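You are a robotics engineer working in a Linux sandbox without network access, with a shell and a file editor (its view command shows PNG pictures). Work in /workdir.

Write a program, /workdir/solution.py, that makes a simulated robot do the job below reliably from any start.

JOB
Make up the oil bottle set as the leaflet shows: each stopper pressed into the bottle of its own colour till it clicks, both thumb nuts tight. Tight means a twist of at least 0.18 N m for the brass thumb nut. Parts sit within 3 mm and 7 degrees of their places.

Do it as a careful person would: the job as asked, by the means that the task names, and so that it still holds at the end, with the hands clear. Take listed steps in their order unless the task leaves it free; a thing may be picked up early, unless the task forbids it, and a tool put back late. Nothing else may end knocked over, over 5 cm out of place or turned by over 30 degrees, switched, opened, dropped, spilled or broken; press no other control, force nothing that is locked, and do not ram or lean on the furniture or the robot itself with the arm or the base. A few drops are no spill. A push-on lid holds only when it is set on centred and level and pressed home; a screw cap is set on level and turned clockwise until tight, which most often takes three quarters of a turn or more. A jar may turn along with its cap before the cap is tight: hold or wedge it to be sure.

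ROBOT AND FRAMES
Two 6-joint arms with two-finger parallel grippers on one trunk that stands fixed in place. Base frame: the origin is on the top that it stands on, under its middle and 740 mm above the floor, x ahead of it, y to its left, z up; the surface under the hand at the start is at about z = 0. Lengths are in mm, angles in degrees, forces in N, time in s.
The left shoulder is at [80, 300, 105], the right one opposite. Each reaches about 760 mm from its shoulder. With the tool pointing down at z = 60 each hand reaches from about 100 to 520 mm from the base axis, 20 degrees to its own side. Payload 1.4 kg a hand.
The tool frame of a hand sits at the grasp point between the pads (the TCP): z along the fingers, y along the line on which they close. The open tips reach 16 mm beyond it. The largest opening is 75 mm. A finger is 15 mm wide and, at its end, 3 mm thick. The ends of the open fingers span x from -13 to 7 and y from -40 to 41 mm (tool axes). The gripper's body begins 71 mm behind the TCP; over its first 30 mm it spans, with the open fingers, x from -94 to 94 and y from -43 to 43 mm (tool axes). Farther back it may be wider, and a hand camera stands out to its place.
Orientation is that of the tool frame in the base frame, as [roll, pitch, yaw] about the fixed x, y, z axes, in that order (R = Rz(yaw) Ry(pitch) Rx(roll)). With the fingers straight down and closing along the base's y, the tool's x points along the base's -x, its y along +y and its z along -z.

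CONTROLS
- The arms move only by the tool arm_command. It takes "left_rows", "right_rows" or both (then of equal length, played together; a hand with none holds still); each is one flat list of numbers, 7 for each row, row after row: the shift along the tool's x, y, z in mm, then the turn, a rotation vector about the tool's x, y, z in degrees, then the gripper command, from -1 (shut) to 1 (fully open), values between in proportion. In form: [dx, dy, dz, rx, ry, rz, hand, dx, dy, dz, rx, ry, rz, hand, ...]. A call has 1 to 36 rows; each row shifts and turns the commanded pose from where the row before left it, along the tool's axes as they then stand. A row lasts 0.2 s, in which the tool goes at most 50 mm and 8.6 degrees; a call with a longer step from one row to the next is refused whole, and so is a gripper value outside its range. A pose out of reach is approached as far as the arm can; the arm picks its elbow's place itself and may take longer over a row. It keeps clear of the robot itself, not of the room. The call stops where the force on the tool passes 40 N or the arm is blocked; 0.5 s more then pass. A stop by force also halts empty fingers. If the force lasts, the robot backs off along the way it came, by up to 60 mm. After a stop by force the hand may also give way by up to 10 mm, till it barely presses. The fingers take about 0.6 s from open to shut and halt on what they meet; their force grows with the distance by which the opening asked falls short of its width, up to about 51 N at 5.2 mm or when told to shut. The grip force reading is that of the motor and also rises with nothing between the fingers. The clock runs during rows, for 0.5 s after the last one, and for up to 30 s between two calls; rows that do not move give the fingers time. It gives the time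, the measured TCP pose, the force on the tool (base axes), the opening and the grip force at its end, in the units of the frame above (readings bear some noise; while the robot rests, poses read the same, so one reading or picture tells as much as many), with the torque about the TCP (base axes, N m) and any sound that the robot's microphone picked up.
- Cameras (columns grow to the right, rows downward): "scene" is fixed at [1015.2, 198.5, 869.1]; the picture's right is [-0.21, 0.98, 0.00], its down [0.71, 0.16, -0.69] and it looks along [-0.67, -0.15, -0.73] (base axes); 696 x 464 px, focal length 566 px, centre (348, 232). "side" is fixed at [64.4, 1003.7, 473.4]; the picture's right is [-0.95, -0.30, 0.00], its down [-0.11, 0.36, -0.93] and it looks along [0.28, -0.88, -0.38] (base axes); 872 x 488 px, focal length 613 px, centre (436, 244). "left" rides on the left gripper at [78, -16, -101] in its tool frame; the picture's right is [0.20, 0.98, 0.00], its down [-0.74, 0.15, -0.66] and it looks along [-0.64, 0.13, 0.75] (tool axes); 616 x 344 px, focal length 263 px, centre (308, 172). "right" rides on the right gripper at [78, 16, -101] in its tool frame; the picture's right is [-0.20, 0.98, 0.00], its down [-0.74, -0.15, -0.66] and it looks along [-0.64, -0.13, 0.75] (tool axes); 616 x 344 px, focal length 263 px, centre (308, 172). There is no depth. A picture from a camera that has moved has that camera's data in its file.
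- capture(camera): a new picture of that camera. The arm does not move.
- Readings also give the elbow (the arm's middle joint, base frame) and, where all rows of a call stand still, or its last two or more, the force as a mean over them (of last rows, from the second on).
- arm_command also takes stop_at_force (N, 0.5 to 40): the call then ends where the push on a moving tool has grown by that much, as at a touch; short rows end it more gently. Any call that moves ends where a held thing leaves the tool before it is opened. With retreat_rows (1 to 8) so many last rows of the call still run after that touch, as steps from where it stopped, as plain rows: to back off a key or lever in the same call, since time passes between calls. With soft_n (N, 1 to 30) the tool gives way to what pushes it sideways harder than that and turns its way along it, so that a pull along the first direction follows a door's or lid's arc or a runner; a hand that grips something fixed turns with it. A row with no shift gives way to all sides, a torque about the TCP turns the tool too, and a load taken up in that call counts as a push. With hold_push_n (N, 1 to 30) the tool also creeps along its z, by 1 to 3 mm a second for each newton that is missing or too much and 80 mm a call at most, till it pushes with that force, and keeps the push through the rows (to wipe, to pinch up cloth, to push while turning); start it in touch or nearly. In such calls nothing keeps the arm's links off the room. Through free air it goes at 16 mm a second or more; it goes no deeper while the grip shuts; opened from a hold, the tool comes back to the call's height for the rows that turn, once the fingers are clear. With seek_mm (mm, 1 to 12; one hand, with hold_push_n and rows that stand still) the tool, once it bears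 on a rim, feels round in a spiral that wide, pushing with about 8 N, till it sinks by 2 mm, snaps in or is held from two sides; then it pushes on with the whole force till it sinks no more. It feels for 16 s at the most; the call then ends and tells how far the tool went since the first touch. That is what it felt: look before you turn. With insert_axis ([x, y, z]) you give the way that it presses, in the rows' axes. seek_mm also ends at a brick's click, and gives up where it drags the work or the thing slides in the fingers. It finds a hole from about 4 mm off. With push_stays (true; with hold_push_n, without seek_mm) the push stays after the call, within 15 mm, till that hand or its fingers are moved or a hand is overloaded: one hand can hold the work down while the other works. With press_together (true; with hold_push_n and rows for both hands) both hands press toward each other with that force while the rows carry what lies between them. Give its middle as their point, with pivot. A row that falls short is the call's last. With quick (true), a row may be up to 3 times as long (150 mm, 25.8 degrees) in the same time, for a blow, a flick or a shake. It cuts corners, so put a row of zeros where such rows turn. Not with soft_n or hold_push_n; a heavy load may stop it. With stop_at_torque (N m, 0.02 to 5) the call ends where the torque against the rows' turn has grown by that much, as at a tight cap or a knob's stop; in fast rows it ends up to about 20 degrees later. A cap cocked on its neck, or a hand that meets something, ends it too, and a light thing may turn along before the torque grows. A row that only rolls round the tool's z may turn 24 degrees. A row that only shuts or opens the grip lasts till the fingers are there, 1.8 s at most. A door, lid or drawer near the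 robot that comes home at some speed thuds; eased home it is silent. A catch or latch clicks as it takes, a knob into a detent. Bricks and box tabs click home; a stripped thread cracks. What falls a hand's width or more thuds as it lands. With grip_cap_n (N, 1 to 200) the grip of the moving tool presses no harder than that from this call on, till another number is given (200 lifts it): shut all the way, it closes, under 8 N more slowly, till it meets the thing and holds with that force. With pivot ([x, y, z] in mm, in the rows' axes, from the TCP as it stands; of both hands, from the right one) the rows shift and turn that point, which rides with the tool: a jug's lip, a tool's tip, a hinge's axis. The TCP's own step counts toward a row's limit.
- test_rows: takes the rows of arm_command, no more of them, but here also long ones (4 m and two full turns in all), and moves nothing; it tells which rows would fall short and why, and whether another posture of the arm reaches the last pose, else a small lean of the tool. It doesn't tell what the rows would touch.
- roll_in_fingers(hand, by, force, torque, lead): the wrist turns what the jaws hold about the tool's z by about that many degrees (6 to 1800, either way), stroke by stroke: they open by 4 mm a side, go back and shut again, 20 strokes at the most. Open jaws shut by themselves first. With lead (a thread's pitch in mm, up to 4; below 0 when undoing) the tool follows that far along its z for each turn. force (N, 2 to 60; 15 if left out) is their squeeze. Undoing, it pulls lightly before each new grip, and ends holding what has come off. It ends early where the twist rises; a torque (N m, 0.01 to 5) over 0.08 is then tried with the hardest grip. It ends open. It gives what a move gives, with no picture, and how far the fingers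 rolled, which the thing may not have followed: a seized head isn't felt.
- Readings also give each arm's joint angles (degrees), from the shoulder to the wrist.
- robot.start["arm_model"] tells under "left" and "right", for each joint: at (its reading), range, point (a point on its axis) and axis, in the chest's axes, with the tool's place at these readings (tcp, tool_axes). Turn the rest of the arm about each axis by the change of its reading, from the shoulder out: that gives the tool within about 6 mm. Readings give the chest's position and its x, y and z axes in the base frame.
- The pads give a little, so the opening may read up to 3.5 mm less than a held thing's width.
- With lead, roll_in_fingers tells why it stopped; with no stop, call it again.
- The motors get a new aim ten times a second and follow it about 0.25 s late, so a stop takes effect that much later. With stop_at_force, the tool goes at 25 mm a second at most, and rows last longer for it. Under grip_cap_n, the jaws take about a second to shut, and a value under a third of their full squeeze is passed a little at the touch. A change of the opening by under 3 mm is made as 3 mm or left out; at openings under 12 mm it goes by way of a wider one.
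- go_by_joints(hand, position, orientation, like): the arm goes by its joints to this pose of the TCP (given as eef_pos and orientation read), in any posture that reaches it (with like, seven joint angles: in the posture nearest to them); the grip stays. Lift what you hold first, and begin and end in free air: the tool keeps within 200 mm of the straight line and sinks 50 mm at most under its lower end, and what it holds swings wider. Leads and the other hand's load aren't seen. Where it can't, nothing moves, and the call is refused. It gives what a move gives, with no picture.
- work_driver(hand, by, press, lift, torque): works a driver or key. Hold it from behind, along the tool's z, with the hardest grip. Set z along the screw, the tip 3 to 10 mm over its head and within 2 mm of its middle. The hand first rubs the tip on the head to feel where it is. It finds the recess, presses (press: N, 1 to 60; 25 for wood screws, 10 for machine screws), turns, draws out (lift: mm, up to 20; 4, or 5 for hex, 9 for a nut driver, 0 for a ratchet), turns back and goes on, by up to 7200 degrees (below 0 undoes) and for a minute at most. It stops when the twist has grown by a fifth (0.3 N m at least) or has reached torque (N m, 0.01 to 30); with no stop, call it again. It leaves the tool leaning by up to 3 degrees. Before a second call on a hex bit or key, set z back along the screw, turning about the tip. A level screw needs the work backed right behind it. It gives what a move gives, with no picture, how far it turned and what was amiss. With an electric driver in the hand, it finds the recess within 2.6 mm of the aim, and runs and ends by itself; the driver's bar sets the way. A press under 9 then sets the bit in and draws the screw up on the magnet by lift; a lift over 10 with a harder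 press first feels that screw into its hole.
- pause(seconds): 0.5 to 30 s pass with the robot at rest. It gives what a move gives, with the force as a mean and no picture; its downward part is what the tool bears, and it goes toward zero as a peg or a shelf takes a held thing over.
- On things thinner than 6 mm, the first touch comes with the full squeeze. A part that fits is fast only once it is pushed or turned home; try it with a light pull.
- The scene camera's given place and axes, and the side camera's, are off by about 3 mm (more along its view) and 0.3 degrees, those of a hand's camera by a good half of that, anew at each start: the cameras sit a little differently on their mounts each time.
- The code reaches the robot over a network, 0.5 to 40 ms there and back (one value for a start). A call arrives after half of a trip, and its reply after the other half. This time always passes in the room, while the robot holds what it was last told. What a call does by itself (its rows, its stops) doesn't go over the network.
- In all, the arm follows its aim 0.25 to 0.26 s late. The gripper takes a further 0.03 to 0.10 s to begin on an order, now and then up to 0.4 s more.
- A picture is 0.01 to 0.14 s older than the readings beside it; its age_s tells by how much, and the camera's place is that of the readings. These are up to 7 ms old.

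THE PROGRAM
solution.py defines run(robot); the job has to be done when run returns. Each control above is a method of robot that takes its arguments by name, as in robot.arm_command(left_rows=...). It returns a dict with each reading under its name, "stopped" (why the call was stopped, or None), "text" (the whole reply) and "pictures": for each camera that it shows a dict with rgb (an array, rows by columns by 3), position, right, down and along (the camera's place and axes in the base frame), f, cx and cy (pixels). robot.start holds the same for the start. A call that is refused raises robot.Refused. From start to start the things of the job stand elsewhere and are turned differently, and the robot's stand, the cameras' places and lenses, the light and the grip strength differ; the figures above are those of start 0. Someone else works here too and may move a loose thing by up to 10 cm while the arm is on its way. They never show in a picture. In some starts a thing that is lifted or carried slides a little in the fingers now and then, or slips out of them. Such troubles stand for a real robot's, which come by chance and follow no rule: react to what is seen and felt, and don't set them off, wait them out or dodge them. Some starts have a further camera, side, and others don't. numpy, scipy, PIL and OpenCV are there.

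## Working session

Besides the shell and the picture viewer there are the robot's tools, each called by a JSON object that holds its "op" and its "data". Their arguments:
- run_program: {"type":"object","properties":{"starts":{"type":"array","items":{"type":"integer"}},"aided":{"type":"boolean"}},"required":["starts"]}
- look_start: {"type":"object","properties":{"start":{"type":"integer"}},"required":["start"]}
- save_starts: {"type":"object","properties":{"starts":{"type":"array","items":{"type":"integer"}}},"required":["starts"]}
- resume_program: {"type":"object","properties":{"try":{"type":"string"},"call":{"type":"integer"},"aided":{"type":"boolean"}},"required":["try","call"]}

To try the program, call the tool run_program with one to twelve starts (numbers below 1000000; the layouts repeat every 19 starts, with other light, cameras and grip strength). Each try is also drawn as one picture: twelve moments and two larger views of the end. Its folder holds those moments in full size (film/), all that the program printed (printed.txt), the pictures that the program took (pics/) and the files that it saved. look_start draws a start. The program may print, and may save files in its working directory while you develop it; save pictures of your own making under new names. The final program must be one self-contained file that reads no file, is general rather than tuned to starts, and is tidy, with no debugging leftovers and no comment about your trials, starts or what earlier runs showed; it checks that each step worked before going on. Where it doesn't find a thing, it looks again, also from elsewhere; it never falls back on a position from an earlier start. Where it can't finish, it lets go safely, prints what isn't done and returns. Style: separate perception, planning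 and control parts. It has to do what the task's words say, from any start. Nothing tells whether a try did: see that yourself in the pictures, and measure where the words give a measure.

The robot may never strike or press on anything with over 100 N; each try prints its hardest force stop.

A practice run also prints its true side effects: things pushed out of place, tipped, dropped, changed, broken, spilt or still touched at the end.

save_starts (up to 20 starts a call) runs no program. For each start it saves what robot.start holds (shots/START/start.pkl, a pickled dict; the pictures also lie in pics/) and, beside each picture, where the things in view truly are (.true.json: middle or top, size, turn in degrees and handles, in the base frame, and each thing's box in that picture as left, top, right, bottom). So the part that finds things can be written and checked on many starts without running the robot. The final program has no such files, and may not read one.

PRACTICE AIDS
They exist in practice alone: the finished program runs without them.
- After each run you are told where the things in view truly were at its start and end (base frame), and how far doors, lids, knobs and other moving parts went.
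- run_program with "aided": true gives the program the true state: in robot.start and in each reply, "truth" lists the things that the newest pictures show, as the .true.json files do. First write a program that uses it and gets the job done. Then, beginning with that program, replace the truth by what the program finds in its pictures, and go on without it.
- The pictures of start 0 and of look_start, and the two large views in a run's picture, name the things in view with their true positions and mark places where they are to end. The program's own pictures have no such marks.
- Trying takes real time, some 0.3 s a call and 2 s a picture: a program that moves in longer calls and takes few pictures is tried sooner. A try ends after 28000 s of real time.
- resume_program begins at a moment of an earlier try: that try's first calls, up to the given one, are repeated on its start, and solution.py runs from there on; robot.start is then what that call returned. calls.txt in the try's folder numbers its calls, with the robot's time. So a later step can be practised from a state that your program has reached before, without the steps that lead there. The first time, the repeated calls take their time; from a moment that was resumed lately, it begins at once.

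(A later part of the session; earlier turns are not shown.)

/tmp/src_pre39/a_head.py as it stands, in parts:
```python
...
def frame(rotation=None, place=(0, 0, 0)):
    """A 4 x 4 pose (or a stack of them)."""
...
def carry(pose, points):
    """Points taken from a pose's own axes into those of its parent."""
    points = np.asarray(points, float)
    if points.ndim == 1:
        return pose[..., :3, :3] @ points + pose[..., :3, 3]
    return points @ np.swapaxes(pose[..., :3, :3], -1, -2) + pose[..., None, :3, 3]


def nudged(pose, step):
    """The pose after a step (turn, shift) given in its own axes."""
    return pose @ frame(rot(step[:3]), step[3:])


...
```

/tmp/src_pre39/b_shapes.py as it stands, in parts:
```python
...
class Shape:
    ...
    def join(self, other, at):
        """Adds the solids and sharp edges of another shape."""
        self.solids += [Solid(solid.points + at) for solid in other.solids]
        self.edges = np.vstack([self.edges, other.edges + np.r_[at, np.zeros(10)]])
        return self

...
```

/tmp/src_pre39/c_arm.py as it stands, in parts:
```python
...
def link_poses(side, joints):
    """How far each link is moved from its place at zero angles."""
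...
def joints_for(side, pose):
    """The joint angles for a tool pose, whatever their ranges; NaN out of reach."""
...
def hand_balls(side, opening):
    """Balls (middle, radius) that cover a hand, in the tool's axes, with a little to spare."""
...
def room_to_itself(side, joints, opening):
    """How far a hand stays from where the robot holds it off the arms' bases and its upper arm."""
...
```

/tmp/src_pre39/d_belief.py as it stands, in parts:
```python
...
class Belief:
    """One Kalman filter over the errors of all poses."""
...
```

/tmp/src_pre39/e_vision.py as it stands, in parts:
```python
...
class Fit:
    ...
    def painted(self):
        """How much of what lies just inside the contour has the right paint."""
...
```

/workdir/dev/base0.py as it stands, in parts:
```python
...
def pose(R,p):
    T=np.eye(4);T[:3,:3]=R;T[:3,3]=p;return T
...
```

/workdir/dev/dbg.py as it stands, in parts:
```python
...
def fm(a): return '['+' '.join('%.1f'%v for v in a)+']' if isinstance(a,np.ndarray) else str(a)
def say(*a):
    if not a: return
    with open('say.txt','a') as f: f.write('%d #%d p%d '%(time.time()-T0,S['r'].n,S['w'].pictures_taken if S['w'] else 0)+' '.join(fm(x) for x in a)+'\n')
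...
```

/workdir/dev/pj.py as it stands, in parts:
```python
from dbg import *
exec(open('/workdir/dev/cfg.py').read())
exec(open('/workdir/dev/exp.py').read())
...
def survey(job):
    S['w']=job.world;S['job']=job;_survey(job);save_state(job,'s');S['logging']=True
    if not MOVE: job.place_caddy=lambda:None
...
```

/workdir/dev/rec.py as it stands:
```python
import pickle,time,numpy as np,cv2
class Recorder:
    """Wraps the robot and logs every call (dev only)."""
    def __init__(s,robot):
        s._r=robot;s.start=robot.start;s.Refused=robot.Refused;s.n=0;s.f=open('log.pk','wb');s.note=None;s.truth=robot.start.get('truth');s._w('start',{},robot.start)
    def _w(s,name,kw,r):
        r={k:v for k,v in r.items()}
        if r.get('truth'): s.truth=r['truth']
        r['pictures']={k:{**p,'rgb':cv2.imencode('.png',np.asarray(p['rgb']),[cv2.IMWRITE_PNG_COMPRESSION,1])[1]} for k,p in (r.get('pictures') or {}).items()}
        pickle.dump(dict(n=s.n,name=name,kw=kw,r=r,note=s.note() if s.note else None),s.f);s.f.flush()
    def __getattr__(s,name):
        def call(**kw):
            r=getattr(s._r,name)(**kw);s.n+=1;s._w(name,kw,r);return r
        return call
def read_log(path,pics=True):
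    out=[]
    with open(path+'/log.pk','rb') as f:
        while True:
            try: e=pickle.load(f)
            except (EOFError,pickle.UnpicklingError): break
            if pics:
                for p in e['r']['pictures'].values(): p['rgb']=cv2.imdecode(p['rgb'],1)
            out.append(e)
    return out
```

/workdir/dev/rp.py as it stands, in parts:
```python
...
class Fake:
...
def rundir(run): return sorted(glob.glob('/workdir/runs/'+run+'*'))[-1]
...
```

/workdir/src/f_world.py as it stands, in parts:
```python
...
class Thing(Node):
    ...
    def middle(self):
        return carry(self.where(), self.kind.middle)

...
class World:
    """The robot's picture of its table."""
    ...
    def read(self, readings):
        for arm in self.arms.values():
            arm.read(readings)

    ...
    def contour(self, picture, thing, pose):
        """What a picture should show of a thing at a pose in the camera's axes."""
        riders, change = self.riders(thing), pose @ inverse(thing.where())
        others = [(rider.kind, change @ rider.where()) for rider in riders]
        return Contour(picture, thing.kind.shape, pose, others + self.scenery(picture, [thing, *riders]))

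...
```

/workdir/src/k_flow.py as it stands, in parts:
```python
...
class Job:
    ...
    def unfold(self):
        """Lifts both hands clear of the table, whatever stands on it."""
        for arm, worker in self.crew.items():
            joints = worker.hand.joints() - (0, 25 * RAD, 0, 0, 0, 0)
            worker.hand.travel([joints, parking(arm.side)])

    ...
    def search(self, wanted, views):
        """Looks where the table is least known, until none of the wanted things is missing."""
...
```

```bash
cd /workdir/dev; cat > /tmp/t3.py <<'EOF'
import sys; sys.path.insert(0,'/workdir/dev')
from rp import *
run=sys.argv[1]
L=read_log(rundir(run),False);F=Fake(L,0);S['r']=F
os.makedirs('/tmp/rp',exist_ok=True);os.chdir('/tmp/rp');lib.say=lambda *a:print(*[fm(x) for x in a]) if a else 0
_ad=World.admit;_lo=World.lose;_in=World.inspect
def admit(w,t,g,p,f):
    _ad(w,t,g,p,f);print('  +',t.name,t.middle().round(),'m%.2f p%.2f len%.0f sh%.2f d%.0f'%(f.matched,f.painted(),f.length,f.contour.share,f.pose[2,3]))
def lose(w,t): _lo(w,t);print('  -',t.name,t.middle().round())
def inspect(w,n,*a): print('inspect',n);return _in(w,n,*a)
World.admit=admit;World.lose=lose;World.inspect=inspect
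j=Job(F);S['w']=w=j.world;j.unfold()
try: j.survey()
except Exception as e: print(repr(e))
EOF
python /tmp/t3.py 039_start45 2>&1 | cut -c1-200;  python /tmp/t3.py 039_start44 2>&1 | cut -c1-200 | grep "inspect\|bottle"
```

```text
inspect scene
  + caddy [ 400. -244.  105.] m0.94 p0.98 len217 sh1.00 d1089
  + rest [493.  37.  12.] m0.87 p0.83 len140 sh1.00 d955
  + block [413.   1.  12.] m0.99 p0.92 len151 sh0.99 d1006
  + leaflet [745.  -1. 121.] m0.90 p0.49 len173 sh0.84 d886
  + black bottle [ 189. -662.   64.] m0.82 p0.78 len48 sh1.00 d1319
  + green bottle [ 631. -351.   64.] m0.93 p0.97 len55 sh1.00 d1010
  + blue bottle [ 314. -480.   64.] m0.93 p0.85 len47 sh1.00 d1201
  + white bottle [ 320. -574.   64.] m0.86 p0.85 len48 sh1.00 d1230
  + collar [ 551. -565.    5.] m0.94 p0.92 len29 sh1.00 d1116
  + collar [ 413. -579.    5.] m0.99 p0.89 len27 sh1.00 d1187
  + collar [  90. -474.    5.] m0.93 p0.88 len22 sh1.00 d1309
  + nut [142. 127.   8.] m0.94 p1.00 len18 sh1.00 d1092
  + nut [ 223. -173.    8.] m0.98 p1.00 len16 sh1.00 d1150
  + black stopper [394. 145.  13.] m0.95 p0.78 len24 sh1.00 d956
  + green stopper [263. 123.  13.] m0.93 p0.81 len22 sh1.00 d1026
  + blue stopper [ 585. -182.   13.] m0.96 p0.88 len20 sh1.00 d968
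  + white stopper [ 99. -70.  13.] m0.84 p0.83 len18 sh1.00 d1166
inspect side
  - collar [ 551. -562.    5.]
  - collar [  89. -472.    5.]
  - blue stopper [ 584. -180.   13.]
  + rack [316. -13.  10.] m0.93 p0.64 len78 sh1.00 d2732
  + collar [-55. 599.  20.] m0.65 p1.00 len15 sh1.00 d2079
  + collar [538. 662.  20.] m0.93 p0.98 len11 sh1.00 d2271
inspect left
inspect right
  + collar [ 209. -361.    5.] m0.88 p1.00 len57 sh1.00 d441
search ['blue stopper']
inspect right
search ['blue stopper']
inspect right
  + blue stopper [ 584. -179.   13.] m0.96 p0.75 len39 sh1.00 d422
inspect scene
  + black bottle [  65. -348.   64.] m0.69 p0.56 len22 sh0.38 d2070
  + blue bottle [260.   1.  64.] m0.64 p0.65 len24 sh0.53 d2002
inspect side
  + green bottle [383.   4.  64.] m0.89 p0.83 len65 sh1.00 d1303
inspect left
```

```bash
cd /workdir; cat src/e_vision.py
```

```text
# ======================================================================
# Perception: fitting a shape to a picture
# ======================================================================
def ramp(value, zero, one):
    return np.clip((value - zero) / (one - zero), 0, 1)


def likeness(tones, paint):
    """How much tones (lightness, redness, blueness) look like a paint, from 0 to 1."""
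    light, red, blue = cv2.split(cv2.GaussianBlur(tones, (0, 0), 1) if paint == "white" else tones)
    colour, hue = cv2.cartToPolar(red, -blue, angleInDegrees=True)
    tests = {
        "oak": ((colour, 0.2, 0.31), (hue, 32, 42), (hue, 78, 69), (light, -2, -1.4)),
        "beech": ((colour, 0.08, 0.16), (colour + 0.15 * light, 0.45, 0.3), (hue, 30, 42),
                  (hue, 78, 68)),
        "brass": ((colour + 0.5 * light.clip(0), 0.3, 0.5), (hue, 61, 69), (hue, 115, 100)),
        "pale": ((colour, 0.07, 0.14), (colour + 0.3 * light, 0.4, 0.3), (hue, 38, 48),
                 (hue, 85, 72), (light, -1.0, -0.4)),
        "dark": ((colour, 0.16, 0.28), (hue, 12, 24), (hue, 60, 51), (light, -0.1, -0.45)),
        "green": ((red, -0.06, -0.14), (blue, 0.02, -0.05)),
        "blue": ((blue - red, 0.15, 0.3), (blue, 0.03, 0.12)),
        "black": ((light, -0.5, -1.1), (red, -0.02, 0.07), (blue, -0.5, -0.3)),
        "white": ((red, 0.015, 0.04), (colour, 0.26, 0.16), (light, -1.0, -0.5)),
    }[paint]
    return np.min([ramp(*test) for test in tests], 0)


class Lens:
    """How a camera sees points that are given in its axes."""

    def __init__(self, data, blockers):
        self.focal, self.centre = data["f"], np.array([data["cx"], data["cy"]]) - 0.5
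        self.size = np.array(np.shape(data["rgb"])[1::-1])
        self.blockers, self.balls = blockers, np.zeros((0, 4))

    def project(self, points):
        return points[..., :2] / np.maximum(points[..., 2:], 10) * self.focal + self.centre

    def rays(self, pixels):
        pixels = np.asarray(pixels, float)
        return np.concatenate([(pixels - self.centre) / self.focal, 0 * pixels[..., :1] + 1], -1)

    def shows(self, points):
        """Which points, in the camera's axes, lie in the picture and not behind the robot."""
        shown = (points[:, 2] > 25) & (np.abs(self.project(points) - self.size / 2)
                                       < self.size / 2 - 4).all(1)
        for solid in self.blockers:
            shown[shown] = ~solid.hides(points[shown], np.zeros(3), 2.0)
        sight = unit(points[shown])
        along = sight @ self.balls[:, :3].T
        hit = dot(self.balls[:, :3], self.balls[:, :3]) - along ** 2 < self.balls[:, 3] ** 2
        shown[shown] = ~(hit & (along > 0) & (along < dot(sight, points[shown])[:, None])).any(1)
        return shown


class Picture(Lens):
    """A camera's picture, prepared for finding edges and paints."""

    def __init__(self, data, camera, blockers):
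        super().__init__(data, blockers)
        self.camera, self.maps = camera, {}
        self.rgb = np.asarray(data["rgb"], np.float32)
        self.channels = self.rgb @ np.float32([[1 / 3, 0.7, -0.5], [1 / 3, 0, 1], [1 / 3, -0.7, -0.5]])

    def is_far_from(self, thing):
        """Whether a pixel covers more than about a millimetre of a thing."""
        return np.linalg.norm(thing.middle() - self.camera.where()[:3, 3]) > 1.1 * self.focal

    def tones(self):
        """Each pixel's lightness, redness and blueness against those of the table."""
        if "tones" not in self.maps:
            logs = np.log(cv2.GaussianBlur(self.rgb, (0, 0), 0.6) + 10)
            tones = logs @ np.float32([[1 / 3, 1, 0], [1 / 3, -1, -1], [1 / 3, 0, 1]])
            pixels = np.mgrid[0:self.size[0]:6, 0:self.size[1]:6].reshape(2, -1).T
            pose = self.camera.where()
            rays = self.rays(pixels) @ pose[:3, :3].T
            ground = pose[:3, 3] - rays * pose[2, 3] / np.minimum(rays[:, 2:], -1e-3)
            bare = (np.abs(ground[:, :2] - (270, 50)) < (380, 650)).all(1)
            bare[bare] = self.shows(carry(inverse(pose), ground[bare]))
            self.maps["tones"] = tones - self.camera.table_tone(
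                tones[pixels[bare, 1], pixels[bare, 0]])
        return self.maps["tones"]

    def paint(self, name):
        """How much each pixel looks like a paint, from 0 to 1."""
        if name not in self.maps:
            self.maps[name] = likeness(self.tones(), name)
        return self.maps[name]

    def flow(self):
        """The edges' strength (up to 1) and direction, as twice their angle."""
        if "flow" not in self.maps:
            smooth = cv2.GaussianBlur(self.channels, (0, 0), 0.7)
            gx, gy = (cv2.Sobel(smooth, cv2.CV_32F, *way, scale=1 / 8) for way in ((1, 0), (0, 1)))
            xx, yy, xy = (cv2.transform(a * b, np.ones((1, 3))) for a, b in ((gx, gx), (gy, gy), (gx, gy)))
            norm = xx + yy + (1.5 + 0.03 * smooth[..., 0]) ** 2
            self.maps["flow"] = np.dstack([(xx - yy) / norm, 2 * xy / norm])
        return self.maps["flow"]

    def blurred(self, name, blur):
        if (name, blur) not in self.maps:
            image = self.flow() if name == "flow" else self.paint(name)
            self.maps[name, blur] = cv2.GaussianBlur(image, (0, 0), blur) if blur > 1 else image
        return self.maps[name, blur]


def sample(image, pixels):
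    """The image's values at an array of rows of pixels."""
    return cv2.remap(image, pixels.astype(np.float32), None, cv2.INTER_LINEAR,
                     borderMode=cv2.BORDER_REPLICATE)


def unhidden(points, things):
    """Which points, in a camera's axes, lie behind none of these things (kind, pose)."""
    free, sight = np.ones(len(points), bool), unit(points)
    for kind, pose in things:
        middle = carry(pose, kind.middle)
        along = sight @ middle
        near = free & (middle @ middle - along ** 2 < kind.size ** 2 / 4)
        near &= along - kind.size / 2 < dot(sight, points)
        if near.any():
            back = inverse(pose)
            own = carry(back, points[near])
            free[near] = ~np.any([solid.hides(own, back[:3, 3], 0.7) for solid in kind.shape.solids], 0)
    return free


def thinned(items, count):
    return items[np.linspace(0, len(items) - 1, min(count, len(items))).astype(int)]


class Contour:
    """The points on a shape's edges that a picture should show, at a pose in the camera's axes."""

    def __init__(self, picture, shape, pose, others=(), most=400):
        self.picture, self.pose = picture, pose
        eye = inverse(pose)[:3, 3]
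        points, across, paints, outer = shape.outline(eye)

        def exposed(keep):
            near = points[keep] + unit(eye - points[keep]) * 1.5
            return keep[~np.any([solid.hides(near, eye, -0.5) for solid in shape.solids], 0)]

        def in_view(keep):
            keep = keep[picture.shows(carry(pose, points[keep]))]
            return keep[unhidden(carry(pose, points[keep]), others)]

        whole = exposed(thinned(np.arange(len(points)), 2 * most))
        keep = in_view(whole)
        self.share = len(keep) / max(len(whole), 1)
        if 5 < len(keep) < most / 4 and len(points) > 2 * most > 500:
            keep = exposed(in_view(np.arange(len(points))))
        keep = thinned(keep, most)
        self.points, self.across = points[keep], across[keep]
        self.paints, self.outer = paints[keep], outer[keep]

    def __len__(self):
        return np.count_nonzero(self.paints != FAINT)

    def length(self):
        """Its length in the picture, in stretches of three pixels."""
        return len(np.unique((self.drawn(self.pose)[0] / 3).astype(int), axis=0))

    def suits(self, pose):
        """Whether another pose is so like its own that the same edges show."""
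        return (np.abs(self.drawn(pose)[0] - self.drawn(self.pose)[0]).max() < 4
                and np.abs(step_between(self.pose, pose)[:3]).max() < 6 * RAD)

    def absorb(self, other, pose):
        """Adds the points of another contour, which has this pose in the first one's axes."""
        self.points = np.vstack([self.points, carry(pose, other.points)])
        self.across = np.vstack([self.across, other.across @ pose[:3, :3].T])
        self.paints, self.outer = np.r_[self.paints, other.paints], np.r_[self.outer, other.outer]

    def drawn(self, pose, pick=slice(None)):
        """The pixels of the points and the edges' normals there, at one pose or at many."""
        across = self.across[pick] @ np.swapaxes(pose[..., :2, :3], -1, -2)
        return self.picture.project(carry(pose, self.points[pick])), unit(across)

    def slopes(self, pose):
        """How far each pixel moves, in its two axes, for a step of the pose."""
        seen = carry(pose, self.points)
        lens = np.zeros((len(seen), 2, 3))
        lens[:, 0, 0] = lens[:, 1, 1] = 1
        lens[:, :, 2] = -seen[:, :2] / seen[:, 2:]
        lens = lens * (self.picture.focal / seen[:, 2, None, None]) @ pose[:3, :3]
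        return np.concatenate([np.cross(self.points[:, None], lens), lens], 2)

    def scores(self, poses, blur, most=90):
        """How well the edges and paints agree with the picture at each pose."""
        pick = thinned(np.flatnonzero(self.paints != FAINT), most)
        pixels, normals = self.drawn(poses, pick)
        flow = sample(self.picture.blurred("flow", blur), pixels)
        nx, ny = normals[..., 0], normals[..., 1]
        score = (flow[..., 0] * (nx * nx - ny * ny) + flow[..., 1] * 2 * nx * ny) * blur ** 0.6
        for paint in set(self.paints[pick]) - {CREASE}:
            image, mine = self.picture.blurred(PAINTS[paint], blur), self.paints[pick] == paint
            aside = normals[:, mine] * (0.8 + blur * 0.7)
            score[:, mine] += 0.7 * (sample(image, pixels[:, mine] - aside) - 0.6
                                     * self.outer[pick][mine] * sample(image, pixels[:, mine] + aside))
        return score.mean(1)

    def offsets(self, pose, reach):
        """How far along its normal each point's nearest edge lies, and how clear that is."""
        pixels, normals = self.drawn(pose)
        steps = np.arange(-reach - 1.5, reach + 1.51, 0.5)
        line = pixels[:, None] + normals[:, None] * steps[:, None]
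        along = normals[:, None, ::-1] * (1, -1)
        values = sum(sample(self.picture.channels, line + along * k) for k in (-1, 0, 1)) / 3
        rise = np.linalg.norm(values[:, 4:] + values[:, 3:-1] - values[:, 1:-3] - values[:, :-4],
                              axis=2) / 2
        clear = (rise / (0.04 * values[:, 2:-2, 0] + 2.5))[:, 1:-1]
        steps = steps[3:-3]
        clear = (clear > 0.8) * clear ** 2 / (clear ** 2 + 4)
        clear *= (rise[:, 1:-1] >= rise[:, :-2]) & (rise[:, 1:-1] > rise[:, 2:])
        best = (clear * np.exp(-(steps / reach) ** 2 * 1.4)).argmax(1)
        rows = np.arange(len(best))
        before, peak, after = (rise[rows, best + k] for k in range(3))
        fine = 0.25 * (before - after) / np.minimum(before - 2 * peak + after, -1e-6)
        return steps[best] + np.clip(fine, -0.5, 0.5), clear[rows, best]


def root_of(covariance):
    values, vectors = np.linalg.eigh(covariance)
    return vectors * np.sqrt(np.maximum(values, 0))


def search(contour, pose, covariance, effort=1200):
    """The best-scoring pose within the uncertainty about a pose, coarse to fine; and its score."""
    root = root_of(covariance)
    moves = contour.slopes(pose) @ root
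    sizes, ways = np.linalg.eigh(np.einsum("nai,naj->ij", moves, moves) / len(moves))
    sizes, root = np.sqrt(np.maximum(sizes, 1e-9)), root @ ways
    blur = 1
    while blur < 16 and np.prod(np.maximum(1, 2.2 * sizes / blur)) > effort:
        blur *= 2
    random = np.random.default_rng(0)
    count = int(np.clip(3 * np.prod(np.maximum(1, 2.2 * sizes / blur)), 40, effort))
    tries = random.normal(size=(count, 6)) * 1.35 * (sizes > 0.3 * blur)
    tries[0] = 0
    for blur in [b for b in (16, 8, 4, 2, 1) if b <= blur] + [1]:
        steps = tries @ root.T
        poses = pose @ frame(rot(steps[:, :3]), steps[:, 3:])
        scores = contour.scores(poses, blur)
        best = np.argsort(0.006 * dot(tries, tries) - scores)[:8]
        found = poses[best[0]], scores[best[0]]
        jitter = random.normal(size=(effort // 50, 8, 6)) * np.minimum(0.7, 0.6 * blur / sizes)
        jitter[0] = 0
        tries = (tries[best] + jitter).reshape(-1, 6)
    return found


class Fit:
    """A contour's pose, drawn onto the picture's edges from a start, under a prior.

    Blur and shading make a silhouette look a little too wide or too narrow, which is not to be
    taken for nearness; so its swelling, in pixels, is fitted along."""

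    def __init__(self, contour, start, prior, covariance, reaches=(3, 2.5, 2)):
        self.contour, self.pose, self.length = contour, start, contour.length()
        scale = contour.picture.focal / np.linalg.norm(carry(start, contour.points.mean(0)))
        swelling = 0.2 ** 2 + (0.05 * scale) ** 2
        doubt = block_diag(covariance, swelling)
        for reach in reaches:
            offsets, clear = contour.offsets(self.pose, reach)
            pixels, normals = contour.drawn(self.pose)
            slopes = np.c_[np.einsum("na,nai->ni", normals, contour.slopes(self.pose)), contour.outer]
            trust = np.sqrt(20 * self.length) / len(pixels) / (0.25 * reach) ** 2
            away, step = np.r_[step_between(self.pose, prior), 0], np.zeros(7)
            for _ in range(4):
                weights = trust * clear / (1 + ((offsets - slopes @ step) / (0.25 * reach)) ** 2)
                information, pull = (slopes.T * weights) @ slopes, (slopes.T * weights) @ offsets
                step = away + doubt @ np.linalg.solve(np.eye(7) + information @ doubt,
                                                      pull - information @ away)
            self.pose = nudged(self.pose, step[:6])
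        share = information[:6, 6] / (information[6, 6] + 1 / swelling)
        self.information = information[:6, :6] - np.outer(share, information[6, :6])
        self.pull = pull[:6] - share * pull[6] - self.information @ step[:6]
        matches = (np.abs(offsets - slopes @ step) < 0.9) * np.minimum(2.5 * clear, 1)
        self.matched = matches[contour.paints != FAINT].mean()
        away = step_between(self.pose, prior)
        self.surprise = away @ np.linalg.solve(covariance + spread(0.1, 0.2), away)

    def merit(self):
        return self.matched - 0.006 * self.surprise

    def painted(self):
        """How much of what lies just inside the contour has the right paint."""
        contour = self.contour
        pixels, normals = contour.drawn(self.pose)
        inside = [sample(contour.picture.paint(PAINTS[paint]),
                         (pixels - 1.5 * normals)[None, contour.paints == paint])[0]
                  for paint in set(contour.paints) - {CREASE, FAINT}]
        return min([part.mean() for part in inside if len(part) > 0.2 * len(contour)], default=0)

    def measurement(self, scale=0.0):
        """The pose, information and pull for the filter, less what the shapes may be off, in their
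        places and by so much of their size."""
        sight = np.r_[np.zeros(3), self.contour.points.mean(0) - inverse(self.pose)[:3, 3]]
        doubt = spread(0.1, 0.15) + np.outer(sight, sight) * scale ** 2
        soften = np.linalg.inv(np.eye(6) + self.information @ doubt)
        return self.pose, soften @ self.information, soften @ self.pull


class Camera(Node):
    """A camera that is fixed in the room or rides on an arm."""

    def __init__(self, belief, data, arm=None):
        axes = np.array([data["right"], data["down"], data["along"]]).T
        pose = frame(Rotation.from_matrix(axes).as_matrix(), data["position"])
        if arm:
            super().__init__(belief, arm, inverse(arm.reading) @ pose, spread(0.2, 1.8))
        else:
            super().__init__(belief, None, pose, spread(0.35, (3, 3, 6)))
        self.data, self.tones = data, []

    def blockers(self, opening):
        back = inverse(self.pose)
        return [Solid(carry(back, solid.points)) for solid in gripper_solids(opening)]

    def lens(self, opening=None):
        return Lens(self.data, self.blockers(opening) if self.parent else [])

    def develop(self, data):
        return Picture(data, self, self.blockers(self.parent.opening) if self.parent else [])

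    def table_tone(self, tones):
        """The table's tone in a picture, from pixels that look at it or at things on it."""
        usual = np.median(self.tones, 0) if self.tones else np.zeros(3)
        grey = tones[np.abs(tones[:, 1:] - usual[1:]).max(1) < (0.08 if self.tones else 0.22)]
        if len(grey) > 150:
            self.tones.append(np.r_[np.percentile(grey[:, 0], 60), np.median(grey[:, 1:], 0)])
            return np.float32(self.tones[-1])
        return np.float32(usual if self.tones else (4.8, 0, 0))
```

```bash
cd /workdir; for s in 42 43; do grep "twist\|T3\|fasten" runs/039_start$s/say.txt | sed -E 's/^[0-9]+ #[0-9]+ p[0-9]+ +//; s/np.float64//g; s/\[[^]]*\]//' | awk '{ if ($1=="twist" && $4<0.1 && $4>-0.1) {n++} else {if(n) printf("(%d low) ",n); n=0; printf("%s | ", $0)} } END{print ""}' | sed -E 's/twist //g; s/[(),]+/ /g; s/ +/ /g' | cut -c1-2600; echo; done; grep -v "^[0-9]* #[0-9]* p[0-9]*    " runs/039_start42/say.txt | grep -B6 -A3 "SETBACK" | cut -c1-170
```

```text
== fasten nut left 8.9 125.00000000000001 | 3.0 T 0.10 165.0 205.0 89.0 | 6.0 T 0.15 162.0 205.0 89.0 | 7.5 T 0.15 160.0 205.0 89.0 | 9.0 T 0.12 159.0 205.0 89.0 | 12.0 T 0.16 156.0 205.0 89.0 | 13.5 T 0.17 155.0 205.0 89.0 | 15.0 T 0.17 154.0 205.0 89.0 | 16.5 T 0.18 152.0 205.0 89.0 | 18.0 T 0.26 150.0 205.0 89.0 | 19.5 T 0.23 150.0 205.0 89.0 | 21.0 T 0.23 148.0 205.0 89.0 | 22.5 T 0.24 147.0 205.0 89.0 | 24.0 T 0.27 146.0 205.0 89.0 | 25.5 T 0.34 145.0 205.0 89.0 | 27.0 T 0.25 145.0 205.0 89.0 | 28.5 T 0.31 144.0 205.0 89.0 | 30.0 T 0.24 143.0 205.0 89.0 | 31.5 T 0.24 143.0 205.0 89.0 | 33.0 T 0.28 142.0 205.0 89.0 | 34.5 T 0.23 142.0 205.0 89.0 | 36.0 T 0.24 142.0 205.0 89.0 | 37.5 T 0.22 141.0 205.0 89.0 | 39.0 T 0.23 141.0 205.0 89.0 | 40.5 T 0.25 141.0 205.0 89.0 | 42.0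 T 0.20 140.0 205.0 89.0 | 43.5 T 0.16 140.0 205.0 89.0 | 45.0 T 0.31 140.0 205.0 89.0 | 46.5 T 0.30 140.0 205.0 89.0 | 48.0 T 0.32 140.0 205.0 89.0 | 4 low 61.5 T 0.18 140.0 205.0 89.0 | 63.0 T 0.14 139.0 205.0 89.0 | 64.5 T 0.33 139.0 205.0 89.0 | 66.0 T 0.26 138.0 205.0 89.0 | 67.5 T 0.36 137.0 205.0 89.0 | 69.0 T 0.33 136.0 205.0 88.0 | T3 0.28 135.0 205.0 88.0 | == fasten nut left 8.7 125.00000000000001 | 2 low 9.0 T 0.18 149.0 205.0 88.0 | 10.5 T 0.15 149.0 205.0 88.0 | 12.0 T 0.20 148.0 205.0 88.0 | 13.5 T 0.18 148.0 205.0 88.0 | 15.0 T 0.13 148.0 205.0 88.0 | 16.5 T 0.19 148.0 205.0 88.0 | 18.0 T 0.11 148.0 205.0 88.0 | 3 low 30.0 T 0.11 148.0 205.0 88.0 | 33.0 T 0.18 145.0 205.0 88.0 | 34.5 T 0.18 144.0 205.0 88.0 | 36.0 T 0.18 143.0 205.0 88.0 | 37.5 T 0.20 142.0 205.0 88.0 | 39.0 T 0.21 140.0 205.0 88.0 | 40.5 T 0.21 139.0 205.0 88.0 | 42.0 T 0.20 137.0 205.0 88.0 | 43.5 T 0.23 136.0 205.0 87.0 | 45.0 T 0.25 135.0 205.0 87.0 | 46.5 T 0.17 134.0 205.0 86.0 | 48.0 T 0.29 133.0 205.0 86.0 | 49.5 T 0.31 131.0 205.0 86.0 | 51.0 T 0.22 130.0 205.0 85.0 | 52.5 T 0.31 129.0 205.0 85.0 | 54.0 T 0.36 127.0 205.0 84.0 | 55.5 T 0.32 126.0 205.0 83.0 | 57.0 T 0.29 124.0 205.0 82.0 | T3 0.35 124.0 205.0 82.0 | 

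== fasten nut left 9.4 115.0 | 1 low 6.0 T 0.12 41.0 205.0 -90.0 | 9.0 T 0.15 39.0 205.0 -90.0 | 10.5 T 0.13 38.0 205.0 -90.0 | 12.0 T 0.14 36.0 205.0 -90.0 | 13.5 T 0.18 35.0 205.0 -90.0 | 15.0 T 0.20 34.0 205.0 -90.0 | 16.5 T 0.18 33.0 205.0 -90.0 | 18.0 T 0.19 32.0 205.0 -90.0 | 19.5 T 0.24 30.0 205.0 -90.0 | 21.0 T 0.22 29.0 205.0 -91.0 | 22.5 T 0.26 28.0 205.0 -91.0 | 24.0 T 0.30 27.0 205.0 -91.0 | 25.5 T 0.22 25.0 205.0 -91.0 | 27.0 T 0.32 24.0 205.0 -91.0 | 28.5 T 0.26 23.0 205.0 -92.0 | 30.0 T 0.29 22.0 205.0 -92.0 | 31.5 T 0.30 20.0 205.0 -93.0 | 33.0 T 0.34 19.0 205.0 -93.0 | 34.5 T 0.27 18.0 205.0 -94.0 | 36.0 T 0.30 16.0 205.0 -94.0 | 37.5 T 0.36 15.0 205.0 -95.0 | T3 0.30 14.0 205.0 -95.0 | == fasten nut right 9.1 119.99999999999999 | 3.0 T 0.16 -71.0 205.0 -95.0 | 6 low 22.5 T 0.35 -71.0 205.0 -95.0 | 24.0 T 0.35 -71.0 205.0 -95.0 | 25.5 T 0.52 -72.0 205.0 -95.0 | 27.0 T 0.52 -72.0 205.0 -95.0 | T3 0.34 -73.0 205.0 -95.0 | 

137 #15 p6 == caddy right 1.1 to None [270.0 40.0 -0.0] hold [0.0 -15.0 0.0 -25.5 -62.5 35.7]
147 #26 p10 gripped caddy opening 10.8
164 #32 p13   down 2.9
173 #39 p15 == pale divider left 7.8 to caddy [0.0 0.0 9.0] hold [0.0 0.0 180.0 37.0 -0.0 56.0]
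181 #48 p18 gripped pale divider opening 4.9
182 #49 p18 stopped in row 10 (left hand): the held thing left the tool; the commanded pose is now the measured one
183 #50 p18 SETBACK the left arm was stopped in row 10 (left hand): the held thing left the tool; the commanded pose is now the measured one
206 #65 p25 == pale divider left 10.1 to caddy [0.0 0.0 9.0] hold [0.0 5.0 0.0 -48.5 0.0 56.1]
213 #73 p28 gripped pale divider opening 5.1
237 #90 p38   gate 14 0 height 4.9
--
603 #352 p163   down 0.6
615 #361 p166 == collar right 5.2 to black bottle [0.0 0.0 91.5] hold [-7.9 19.0 44.5 1.3 1.3 15.4]
616 #363 p166 right hand out of reach, approached as far as the arm can: row 5 (row 5: the arm would meet the robot's body; short by 11.0 mm and 0.0 degrees)
618 #366 p167 right hand out of reach, approached as far as the arm can: row 1 (row 1: the arm would meet the robot's body; short by 7.0 mm and 0.0 degrees)
619 #369 p168 right hand out of reach, approached as far as the arm can: row 1 (row 1: the arm would meet the robot's body; short by 37.0 mm and 1.0 degrees)
620 #372 p169 right hand out of reach, approached as far as the arm can: row 1 (row 1: the arm would meet the robot's body; short by 6.0 mm and 0.0 degrees)
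620 #373 p169 SETBACK the right hand doesn't get to the collar
642 #391 p176 == collar left 5.4 to black bottle [0.0 0.0 91.5] hold [-2.6 -4.5 -60.0 -0.8 1.5 15.4]
648 #399 p179 gripped collar opening 38.5
670 #416 p189   gate 36.5 0 height 27.2
--
751 #480 p215 gripped collar opening 38.9
777 #498 p225   gate 36.5 0 height 24.7
779 #501 p227   down -1.9
785 #506 p229 == collar right 18.5 to white bottle [0.0 0.0 91.5] hold [5.2 -9.1 59.8 -1.2 -2.1 15.2]
795 #513 p231 right hand out of reach, approached as far as the arm can: row 6 (row 6: the arm would meet the robot's body; short by 4.0 mm and 1.0 degrees)
796 #516 p232 right hand out of reach, approached as far as the arm can: row 1 (row 1: the arm would meet the robot's body; short by 5.0 mm and 1.0 degrees)
796 #517 p232 SETBACK the right hand doesn't get to the collar
815 #531 p238 == collar right 30.3 to white bottle [0.0 0.0 91.5] hold [5.2 -9.1 59.8 -1.2 -2.1 15.2]
823 #537 p240 right hand out of reach, approached as far as the arm can: row 4 (row 4: the arm would meet the robot's body; short by 4.0 mm and 1.0 degrees)
824 #540 p241 right hand out of reach, approached as far as the arm can: row 1 (row 1: the arm would meet the robot's body; short by 6.0 mm and 1.0 degrees)
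825 #541 p241 SETBACK the right hand doesn't get to the collar
844 #555 p247 == collar right 32.9 to None [450.0 0.0 0.0] hold [-11.8 28.4 43.9 2.2 2.2 14.9]
849 #557 p247 right hand out of reach, approached as far as the arm can: row 35 (row 35: the arm would meet the robot's body; short by 7.0 mm and 3.0 degrees)
850 #560 p248 right hand out of reach, approached as far as the arm can: row 2 (row 2: the arm would meet the robot's body; short by 6.0 mm and 1.0 degrees)
```

```bash
cd /workdir/dev; cat > /tmp/t4.py <<'EOF'
import sys; sys.path.insert(0,'/workdir/dev')
from rp import *
import re
for run in sys.argv[1:]:
    d=rundir(run);L=read_log(d,False);lines=open(d+'/say.txt').read().split('\n')
    st=[int(l.split()[1][1:]) for l in lines if 'fasten nut' in l]
    Ts={int(l.split()[1][1:]):l for l in lines if 'twist' in l or 'T3' in l}
    for a in st:
        ends=[n for n in Ts if n>a and all(not a<b<n for b in st)]
        if not ends: continue
        seq=[];ref=None
        for e in L:
            if a<=e['n']<=max(ends) and e['name']=='capture' and e['r'].get('truth'):
                tr_=e['r']['truth'];c=[t for t in tr_ if 'caddy' in t['name']];n=[t for t in tr_ if 'nut' in t['name'] and t['centre'][2]>190]
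                if not c or not n: continue
                if ref is None: ref=max(n,key=lambda t:t['centre'][2])['centre']
                n=min(n,key=lambda t:np.linalg.norm(t['centre']-ref))
                if np.linalg.norm(n['centre']-ref)<50: seq.append((e['n'],n['yaw']-c[0]['yaw'],n['centre'][2]))
        y=np.array([s[1] for s in seq]);dy=(np.diff(y)+330)%360-330;cum=-np.r_[0,np.cumsum(dy)]
        first=min(i for i,s in enumerate(seq) if s[0]>=min(ends))
        print(run,a,'z0',seq[0][2],'rundown',sorted(set(cum[:first].round()))[-5:],'first',cum[first],'end',cum[-1],'yaw0',y[0]%360,'yawend',y[-1]%360)
EOF
python /tmp/t4.py 039_start42 039_start43 $(cd ../runs; ls -d 038*) 2>&1 | sed 's/np.float64//g' | cut -c1-220
```

```text
Traceback (most recent call last):
  File "/tmp/t4.py", line 17, in <module>
    n=min(n,key=lambda t:np.linalg.norm(t['centre']-ref))
  File "/tmp/t4.py", line 17, in <lambda>
    n=min(n,key=lambda t:np.linalg.norm(t['centre']-ref))
                                        ~~~~~~~~~~~^~~~
TypeError: unsupported operand type(s) for -: 'list' and 'list'
```

```bash
cd /workdir/dev; sed -i "s/t\['centre'\]-ref/np.subtract(t['centre'],ref)/; s/n\['centre'\]-ref/np.subtract(n['centre'],ref)/" /tmp/t4.py; python /tmp/t4.py 039_start42 039_start43 $(cd ../runs; ls -d 038*) 2>&1 | sed 's/np.float64//g' | cut -c1-220
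```

```text
039_start42 907 z0 211.0 rundown [(1987.0), (2113.0), (2163.0), (2164.0), (2165.0)] first 2167.0 end 2196.0 yaw0 83.0 yawend 47.0
039_start42 1162 z0 211.0 rundown [(1989.0), (2115.0), (2164.0), (2166.0), (2167.0)] first 2169.0 end 2190.0 yaw0 72.0 yawend 42.0
039_start43 721 z0 211.0 rundown [(2034.0), (2145.0), (2163.0), (2164.0), (2168.0)] first 2169.0 end 2193.0 yaw0 142.0 yawend 109.0
039_start43 953 z0 211.0 rundown [(1918.0), (2036.0), (2156.0), (2197.0), (2236.0)] first 2236.0 end 2238.0 yaw0 100.0 yawend 22.0
038_start33 274 z0 211.0 rundown [(1856.0), (1982.0), (2107.0), (2164.0), (2167.0)] first 2168.0 end 2224.0 yaw0 2.0 yawend 298.0
038_start33 722 z0 205.0 rundown [(-0.0)] first 1.0 end 1.0 yaw0 298.0 yawend 297.0
038_start34 308 z0 211.0 rundown [(1798.0), (1918.0), (2039.0), (2155.0), (2165.0)] first 2164.0 end 2251.0 yaw0 81.0 yawend 350.0
038_start34 732 z0 205.0 rundown [(-0.0)] first -0.0 end 14.0 yaw0 350.0 yawend 336.0
038_start34 1190 z0 205.0 rundown [(-0.0)] first -1.0 end 2.0 yaw0 335.0 yawend 333.0
038_start34 1366 z0 205.0 rundown [(-0.0)] first -0.0 end 26.0 yaw0 333.0 yawend 307.0
038_start34 1638 z0 211.0 rundown [(1813.0), (1928.0), (2038.0), (2153.0), (2167.0)] first 2167.0 end 2227.0 yaw0 130.0 yawend 63.0
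038_start34 2058 z0 205.0 rundown [(-0.0)] first -0.0 end -1.0 yaw0 309.0 yawend 310.0
```

```bash
cd /workdir/dev; cat >> /tmp/t4.py <<'EOF'
        if seq[0][2]>208:
            out=[];last=None
            for (n,_,_),c in zip(seq,cum):
                if n in Ts:
                    T=re.findall(r'T3? ((?:-?\d\.\d\d ?)+)',Ts[n])[0].split()
                    if last is None or c>last: out.append('%d:%s'%(c-2160,'/'.join(x[-2:] if x[0]!='-' else '-' for x in T[-2:])))
                    last=c
            print('   ',' '.join(out))
EOF
python /tmp/t4.py 039_start42 039_start43 $(cd ../runs; ls -d 038*) 2>&1 | grep "^   " | cut -c1-900; ls -d ../runs/038*
```

```text
    7:10 10:15 12:15 13:12 16:16 17:17 18:17 20:18 22:26 24:23 25:24 26:27 27:34 28:31 29:24 30:28 31:22 32:20 33:14 34:26 35:36 36:28
    9:05 10:04 11:18 12:20 15:18 16:18 17:18 18:20 20:21 21:21 23:20 24:25 25:29 27:31 28:31 29:36 30:29
    9:- 11:12 13:15 14:13 16:14 17:18 18:20 19:18 20:19 22:24 23:26 24:30 26:22 27:32 28:29 29:30 30:34 32:30 33:30
    76:16 77:52 78:34
    8:10/05 10:13/10 13:17/12 14:12/15 16:13/10 18:20/11 20:20/15 21:17/18 23:20/20 24:20/17 25:21/16 26:23/23 27:22/17 28:27/19 29:24/20 30:26/16 31:22/14 32:21/10 33:24/18 34:23/23 35:26/21 37:30/19 38:28/32 40:30/25 42:31/26 43:30/31 44:35/28 45:31/28 46:35/25 47:33/35 48:39/34 49:31/35 50:32/24 51:28/29 52:32/31 54:35/38 56:30/46 57:29/35 58:26/28 59:37/32 60:40/33 61:32/30 62:37/34 63:28/31 64:34/33
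    4:-/- 5:18/01 6:14/04 8:12/07 10:05/05 12:08/13 13:18/14 15:17/07 17:17/16 18:28/15 19:20/20 21:20/20 22:25/21 23:24/24 25:27/20 26:26/23 27:28/24 28:29/22 29:30/25 30:28/20 31:36/26 33:27/28 34:30/33 36:31/34 38:32/26 39:35/28 41:31/32 42:35/30 43:37/27 44:36/31 46:37/30 47:36/30 48:38/29 49:41/31 50:40/24 51:38/37 52:39/35 54:42/31 56:39/32 57:44/41 58:40/30 59:34/35 60:44/36 61:36/33 62:42/34 63:41/35 64:37/32 66:41/27 68:38/13 70:10/08 73:17/11 75:14/10 78:17/04 81:17/08 83:12/06 86:14/01 88:15/14 90:11/13 91:25/25
    7:09/02 7:14/00 8:11/01 10:09/00 12:10/06 14:08/11 16:15/14 17:22/18 18:24/21 20:22/14 21:20/21 23:17/14 24:25/22 25:25/19 26:24/20 27:24/21 28:24/22 29:27/20 30:24/24 31:28/24 32:30/23 34:27/27 36:30/27 37:31/31 38:30/25 40:34/28 41:35/31 43:35/31 44:38/33 46:35/31 47:30/27 48:40/33 49:38/29 50:35/30 51:31/34 52:27/31 53:34/35 54:35/33 55:32/28 56:42/34 57:37/31 58:38/32 60:38/36 61:36/26 62:33/33 63:35/30 64:37/35 65:35/34 66:34/34 67:39/34
../runs/038_start33
../runs/038_start34
```

```bash
cd /workdir/dev; cat > /tmp/t5.py <<'EOF'
import sys; sys.path.insert(0,'/workdir/dev')
from rp import *
import re
def parts(side,j,op):
    links,balls=link_poses(side,j),hand_balls(side,op)
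    balls=balls[(balls[:,3]>6)|(balls[:,2]>10)];hand=links[5]@TOOL_AT_ZERO;radii=balls[:,3]-12*(balls[:,0]>80)
    P=carry(hand,balls[:,:3]);b=np.abs(np.abs(P-(60,0,0))-(0,300,0))-(36,104,60);g=np.linalg.norm(np.maximum(b,0),axis=-1)-radii-5;k=g.argmin()
    m=(cdist(P,MAST[:,:3])-MAST[:,3]).min(1)-radii
    return 'base %.0f ball %s at %s; mast %.0f; all %.0f'%(g[k],balls[k].round(),P[k].round(),m.min(),room_to_itself(side,j,op))
for run in sys.argv[1:]:
    L=read_log(rundir(run),False);A={h:Arm(Belief(),h,L[0]['r']).reading.copy() for h in SIDES}
    for e in L[1:]:
        r=e['r']
        if e['name']=='go_by_joints': h=e['kw']['hand'];A[h]=frame(Rotation.from_euler('xyz',e['kw']['orientation'],degrees=True).as_matrix(),e['kw']['position'])
        if e['name']!='arm_command': continue
        for h in SIDES:
            if h+'_rows' in e['kw']:
                Q=[]
                for x in np.reshape(e['kw'][h+'_rows'],(-1,7)): A[h]=nudged(A[h],np.r_[x[3:6]*RAD,x[:3]]);Q.append(joints_for(SIDES[h],A[h]))
                m=re.search(r"row (\d+): the arm would meet the robot's body; short by ([\d.]+)",r['text'])
                if m: q=Q[int(m[1])-1];print(run[4:],e['n'],h,m[2],(q/RAD).round(),parts(SIDES[h],q,round(r[h+'_opening'])))
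                if r['stopped'] or 'out of reach' in r['text']: A[h]=Arm(Belief(),h,r).reading.copy()
EOF
python /tmp/t5.py 039_start42 $(cd ../runs; grep -l "robot's body" 03[3-7]*/say.txt | cut -d/ -f1) 2>&1 | cut -c1-200; grep -v "^[0-9]* #[0-9]* p[0-9]*    " ../runs/039_start42/say.txt | sed -n '/#555/,/#640/p' | cut -c1-150 | head -20
```

```text
start42 363 right 11.0 [ 76.  -3.  39. -19.   9. -28.] base 4 ball [  6. -27.  14.   2.] at [  60. -185.   51.]; mast 32; all 4
start42 366 right 7.0 [ 76.  -4.  38. -17.   9. -28.] base 4 ball [  6. -27.  14.   2.] at [  60. -186.   56.]; mast 33; all 4
start42 369 right 37.0 [ 77.  -0.  43. -25.   9. -28.] base 5 ball [  6. -27.  14.   2.] at [  58. -185.   24.]; mast 32; all 5
start42 372 right 6.0 [ 76.  -4.  38. -17.   9. -28.] base 5 ball [  6. -27.  14.   2.] at [  60. -185.   56.]; mast 33; all 5
start42 513 right 4.0 [ 95. -27.  59. -41.  -7. -33.] base -1 ball [ -2. -38. -41.  10.] at [  75. -182.   60.]; mast 18; all -1
start42 516 right 5.0 [ 95. -27.  58. -40.  -7. -33.] base -0 ball [ -2. -38. -41.  10.] at [  74. -181.   61.]; mast 17; all -0
start42 537 right 4.0 [ 95. -28.  57. -39.  -7. -33.] base 2 ball [ -2. -35. -41.  10.] at [  73. -180.   67.]; mast 21; all 2
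start42 540 right 6.0 [ 95. -27.  58. -40.  -7. -33.] base 0 ball [ -2. -35. -41.  10.] at [  72. -181.   60.]; mast 19; all 0
start42 557 right 7.0 [ 74.   5.  35. -14.  12. -23.] base 3 ball [  6. -27.  14.   2.] at [  60. -186.   55.]; mast 32; all 3
start42 560 right 6.0 [ 73.   4.  36. -16.  12. -23.] base 6 ball [  6. -27.  14.   2.] at [  60. -184.   50.]; mast 32; all 6
start42 563 right 6.0 [ 73.   5.  36. -17.  12. -23.] base 6 ball [  6. -27.  14.   2.] at [  60. -184.   47.]; mast 32; all 6
start42 566 right 5.0 [ 73.   6.  37. -18.  12. -23.] base 5 ball [  6. -27.  14.   2.] at [  60. -184.   42.]; mast 32; all 5
start42 569 right 3.0 [ 74.   6.  36. -18.  12. -23.] base 6 ball [  6. -27.  14.   2.] at [  60. -183.   43.]; mast 32; all 6
start42 571 right 20.0 [ 74.  10.  38. -20.  12. -23.] base 3 ball [  6. -27.  14.   2.] at [  58. -186.   27.]; mast 31; all 3
start20 573 left 10.0 [-87. -32.  68. -78.  38.  14.] base 6 ball [  82.  -17. -105.   26.] at [ 66. 171.  44.]; mast 58; all 6
start20 575 left 23.0 [-87. -32.  68. -76.  37.  14.] base -5 ball [  82.  -17. -105.   26.] at [ 64. 182.  40.]; mast 59; all -5
start20 577 left 19.0 [-87. -32.  68. -76.  37.  14.] base -1 ball [  82.  -17. -105.   26.] at [ 66. 178.  42.]; mast 59; all -1
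start20 579 left 11.0 [-87. -33.  68. -77.  37.  14.] base 3 ball [  82.  -17. -105.   26.] at [ 66. 174.  44.]; mast 59; all 3
start23 309 right 4.0 [ 78.  -7.  45. -25.   6. -30.] base -2 ball [  6. -27.  14.   2.] at [  62. -191.   29.]; mast 37; all -2
start23 312 right 8.0 [ 79.  -7.  45. -25.   7. -31.] base -1 ball [  6. -27.  14.   2.] at [  55. -190.   30.]; mast 33; all -1
start23 315 right 8.0 [ 79.  -7.  45. -25.   7. -31.] base -1 ball [  6. -27.  14.   2.] at [  56. -190.   30.]; mast 33; all -1
start28 924 left 3.0 [-83.  13.  35. -27.  -5.   5.] base 34 ball [ 6. 21. 14.  2.] at [ 78. 155.   1.]; mast -5; all 34
start30 481 right 4.0 [ 83.  35.  -8. -38. -39. -97.] base -6 ball [  82.   17. -105.   26.] at [ 62. 187.  70.]; mast 105; all -6
start30 484 right 13.0 [ 83.  37.  -7. -39. -39. -98.] base -11 ball [  82.   17. -105.   26.] at [ 60. 188.  57.]; mast 105; all -11
start31 544 left 4.0 [-19.  -2.  51. -14.   0. -57.] base 5 ball [  6. -18.  14.   2.] at [107. 320.  40.]; mast 192; all -7
844 #555 p247 == collar right 32.9 to None [450.0 0.0 0.0] hold [-11.8 28.4 43.9 2.2 2.2 14.9]
849 #557 p247 right hand out of reach, approached as far as the arm can: row 35 (row 35: the arm would meet the robot's body; short by 7.0 mm and 3.0 
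850 #560 p248 right hand out of reach, approached as far as the arm can: row 2 (row 2: the arm would meet the robot's body; short by 6.0 mm and 1.0 de
852 #563 p249 right hand out of reach, approached as far as the arm can: row 2 (row 2: the arm would meet the robot's body; short by 6.0 mm and 1.0 de
853 #566 p250 right hand out of reach, approached as far as the arm can: row 2 (row 2: the arm would meet the robot's body; short by 5.0 mm and 1.0 de
855 #569 p251 right hand out of reach, approached as far as the arm can: row 1 (row 1: the arm would meet the robot's body; short by 3.0 mm and 1.0 de
855 #571 p251 right hand out of reach, approached as far as the arm can: row 1 (row 1: the arm would meet the robot's body; short by 20.0 mm and 3.0 d
859 #575 p252 gripped collar opening 37.4
882 #582 p255   down 0.2
894 #589 p257 == collar left 7.4 to white bottle [0.0 0.0 91.5] hold [-7.9 0.0 179.8 0.3 -0.0 15.6]
901 #597 p260 gripped collar opening 38.7
928 #615 p270   gate 36.5 0 height 27.4
932 #618 p272   down -3.6
951 #628 p275 == black stopper left 14.0 to black bottle [0.0 0.0 128.0] hold [10.2 -77.5 12.6 -5.9 -1.6 8.3]
961 #639 p279 gripped black stopper opening 25.7
1001 #658 p289   gate 16 0 height 5.8
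1005 #661 p291   down 2.9
1010 #662 p291   pressed 11 [] [224.8 64.5 164.4] [-0.4 0.3 0.2]
1014 #663 p291 heard: snap
1014 #663 p291   pressed 15 ['snap'] [224.7 65.4 163.3] [0.3 0.8 0.0]
```

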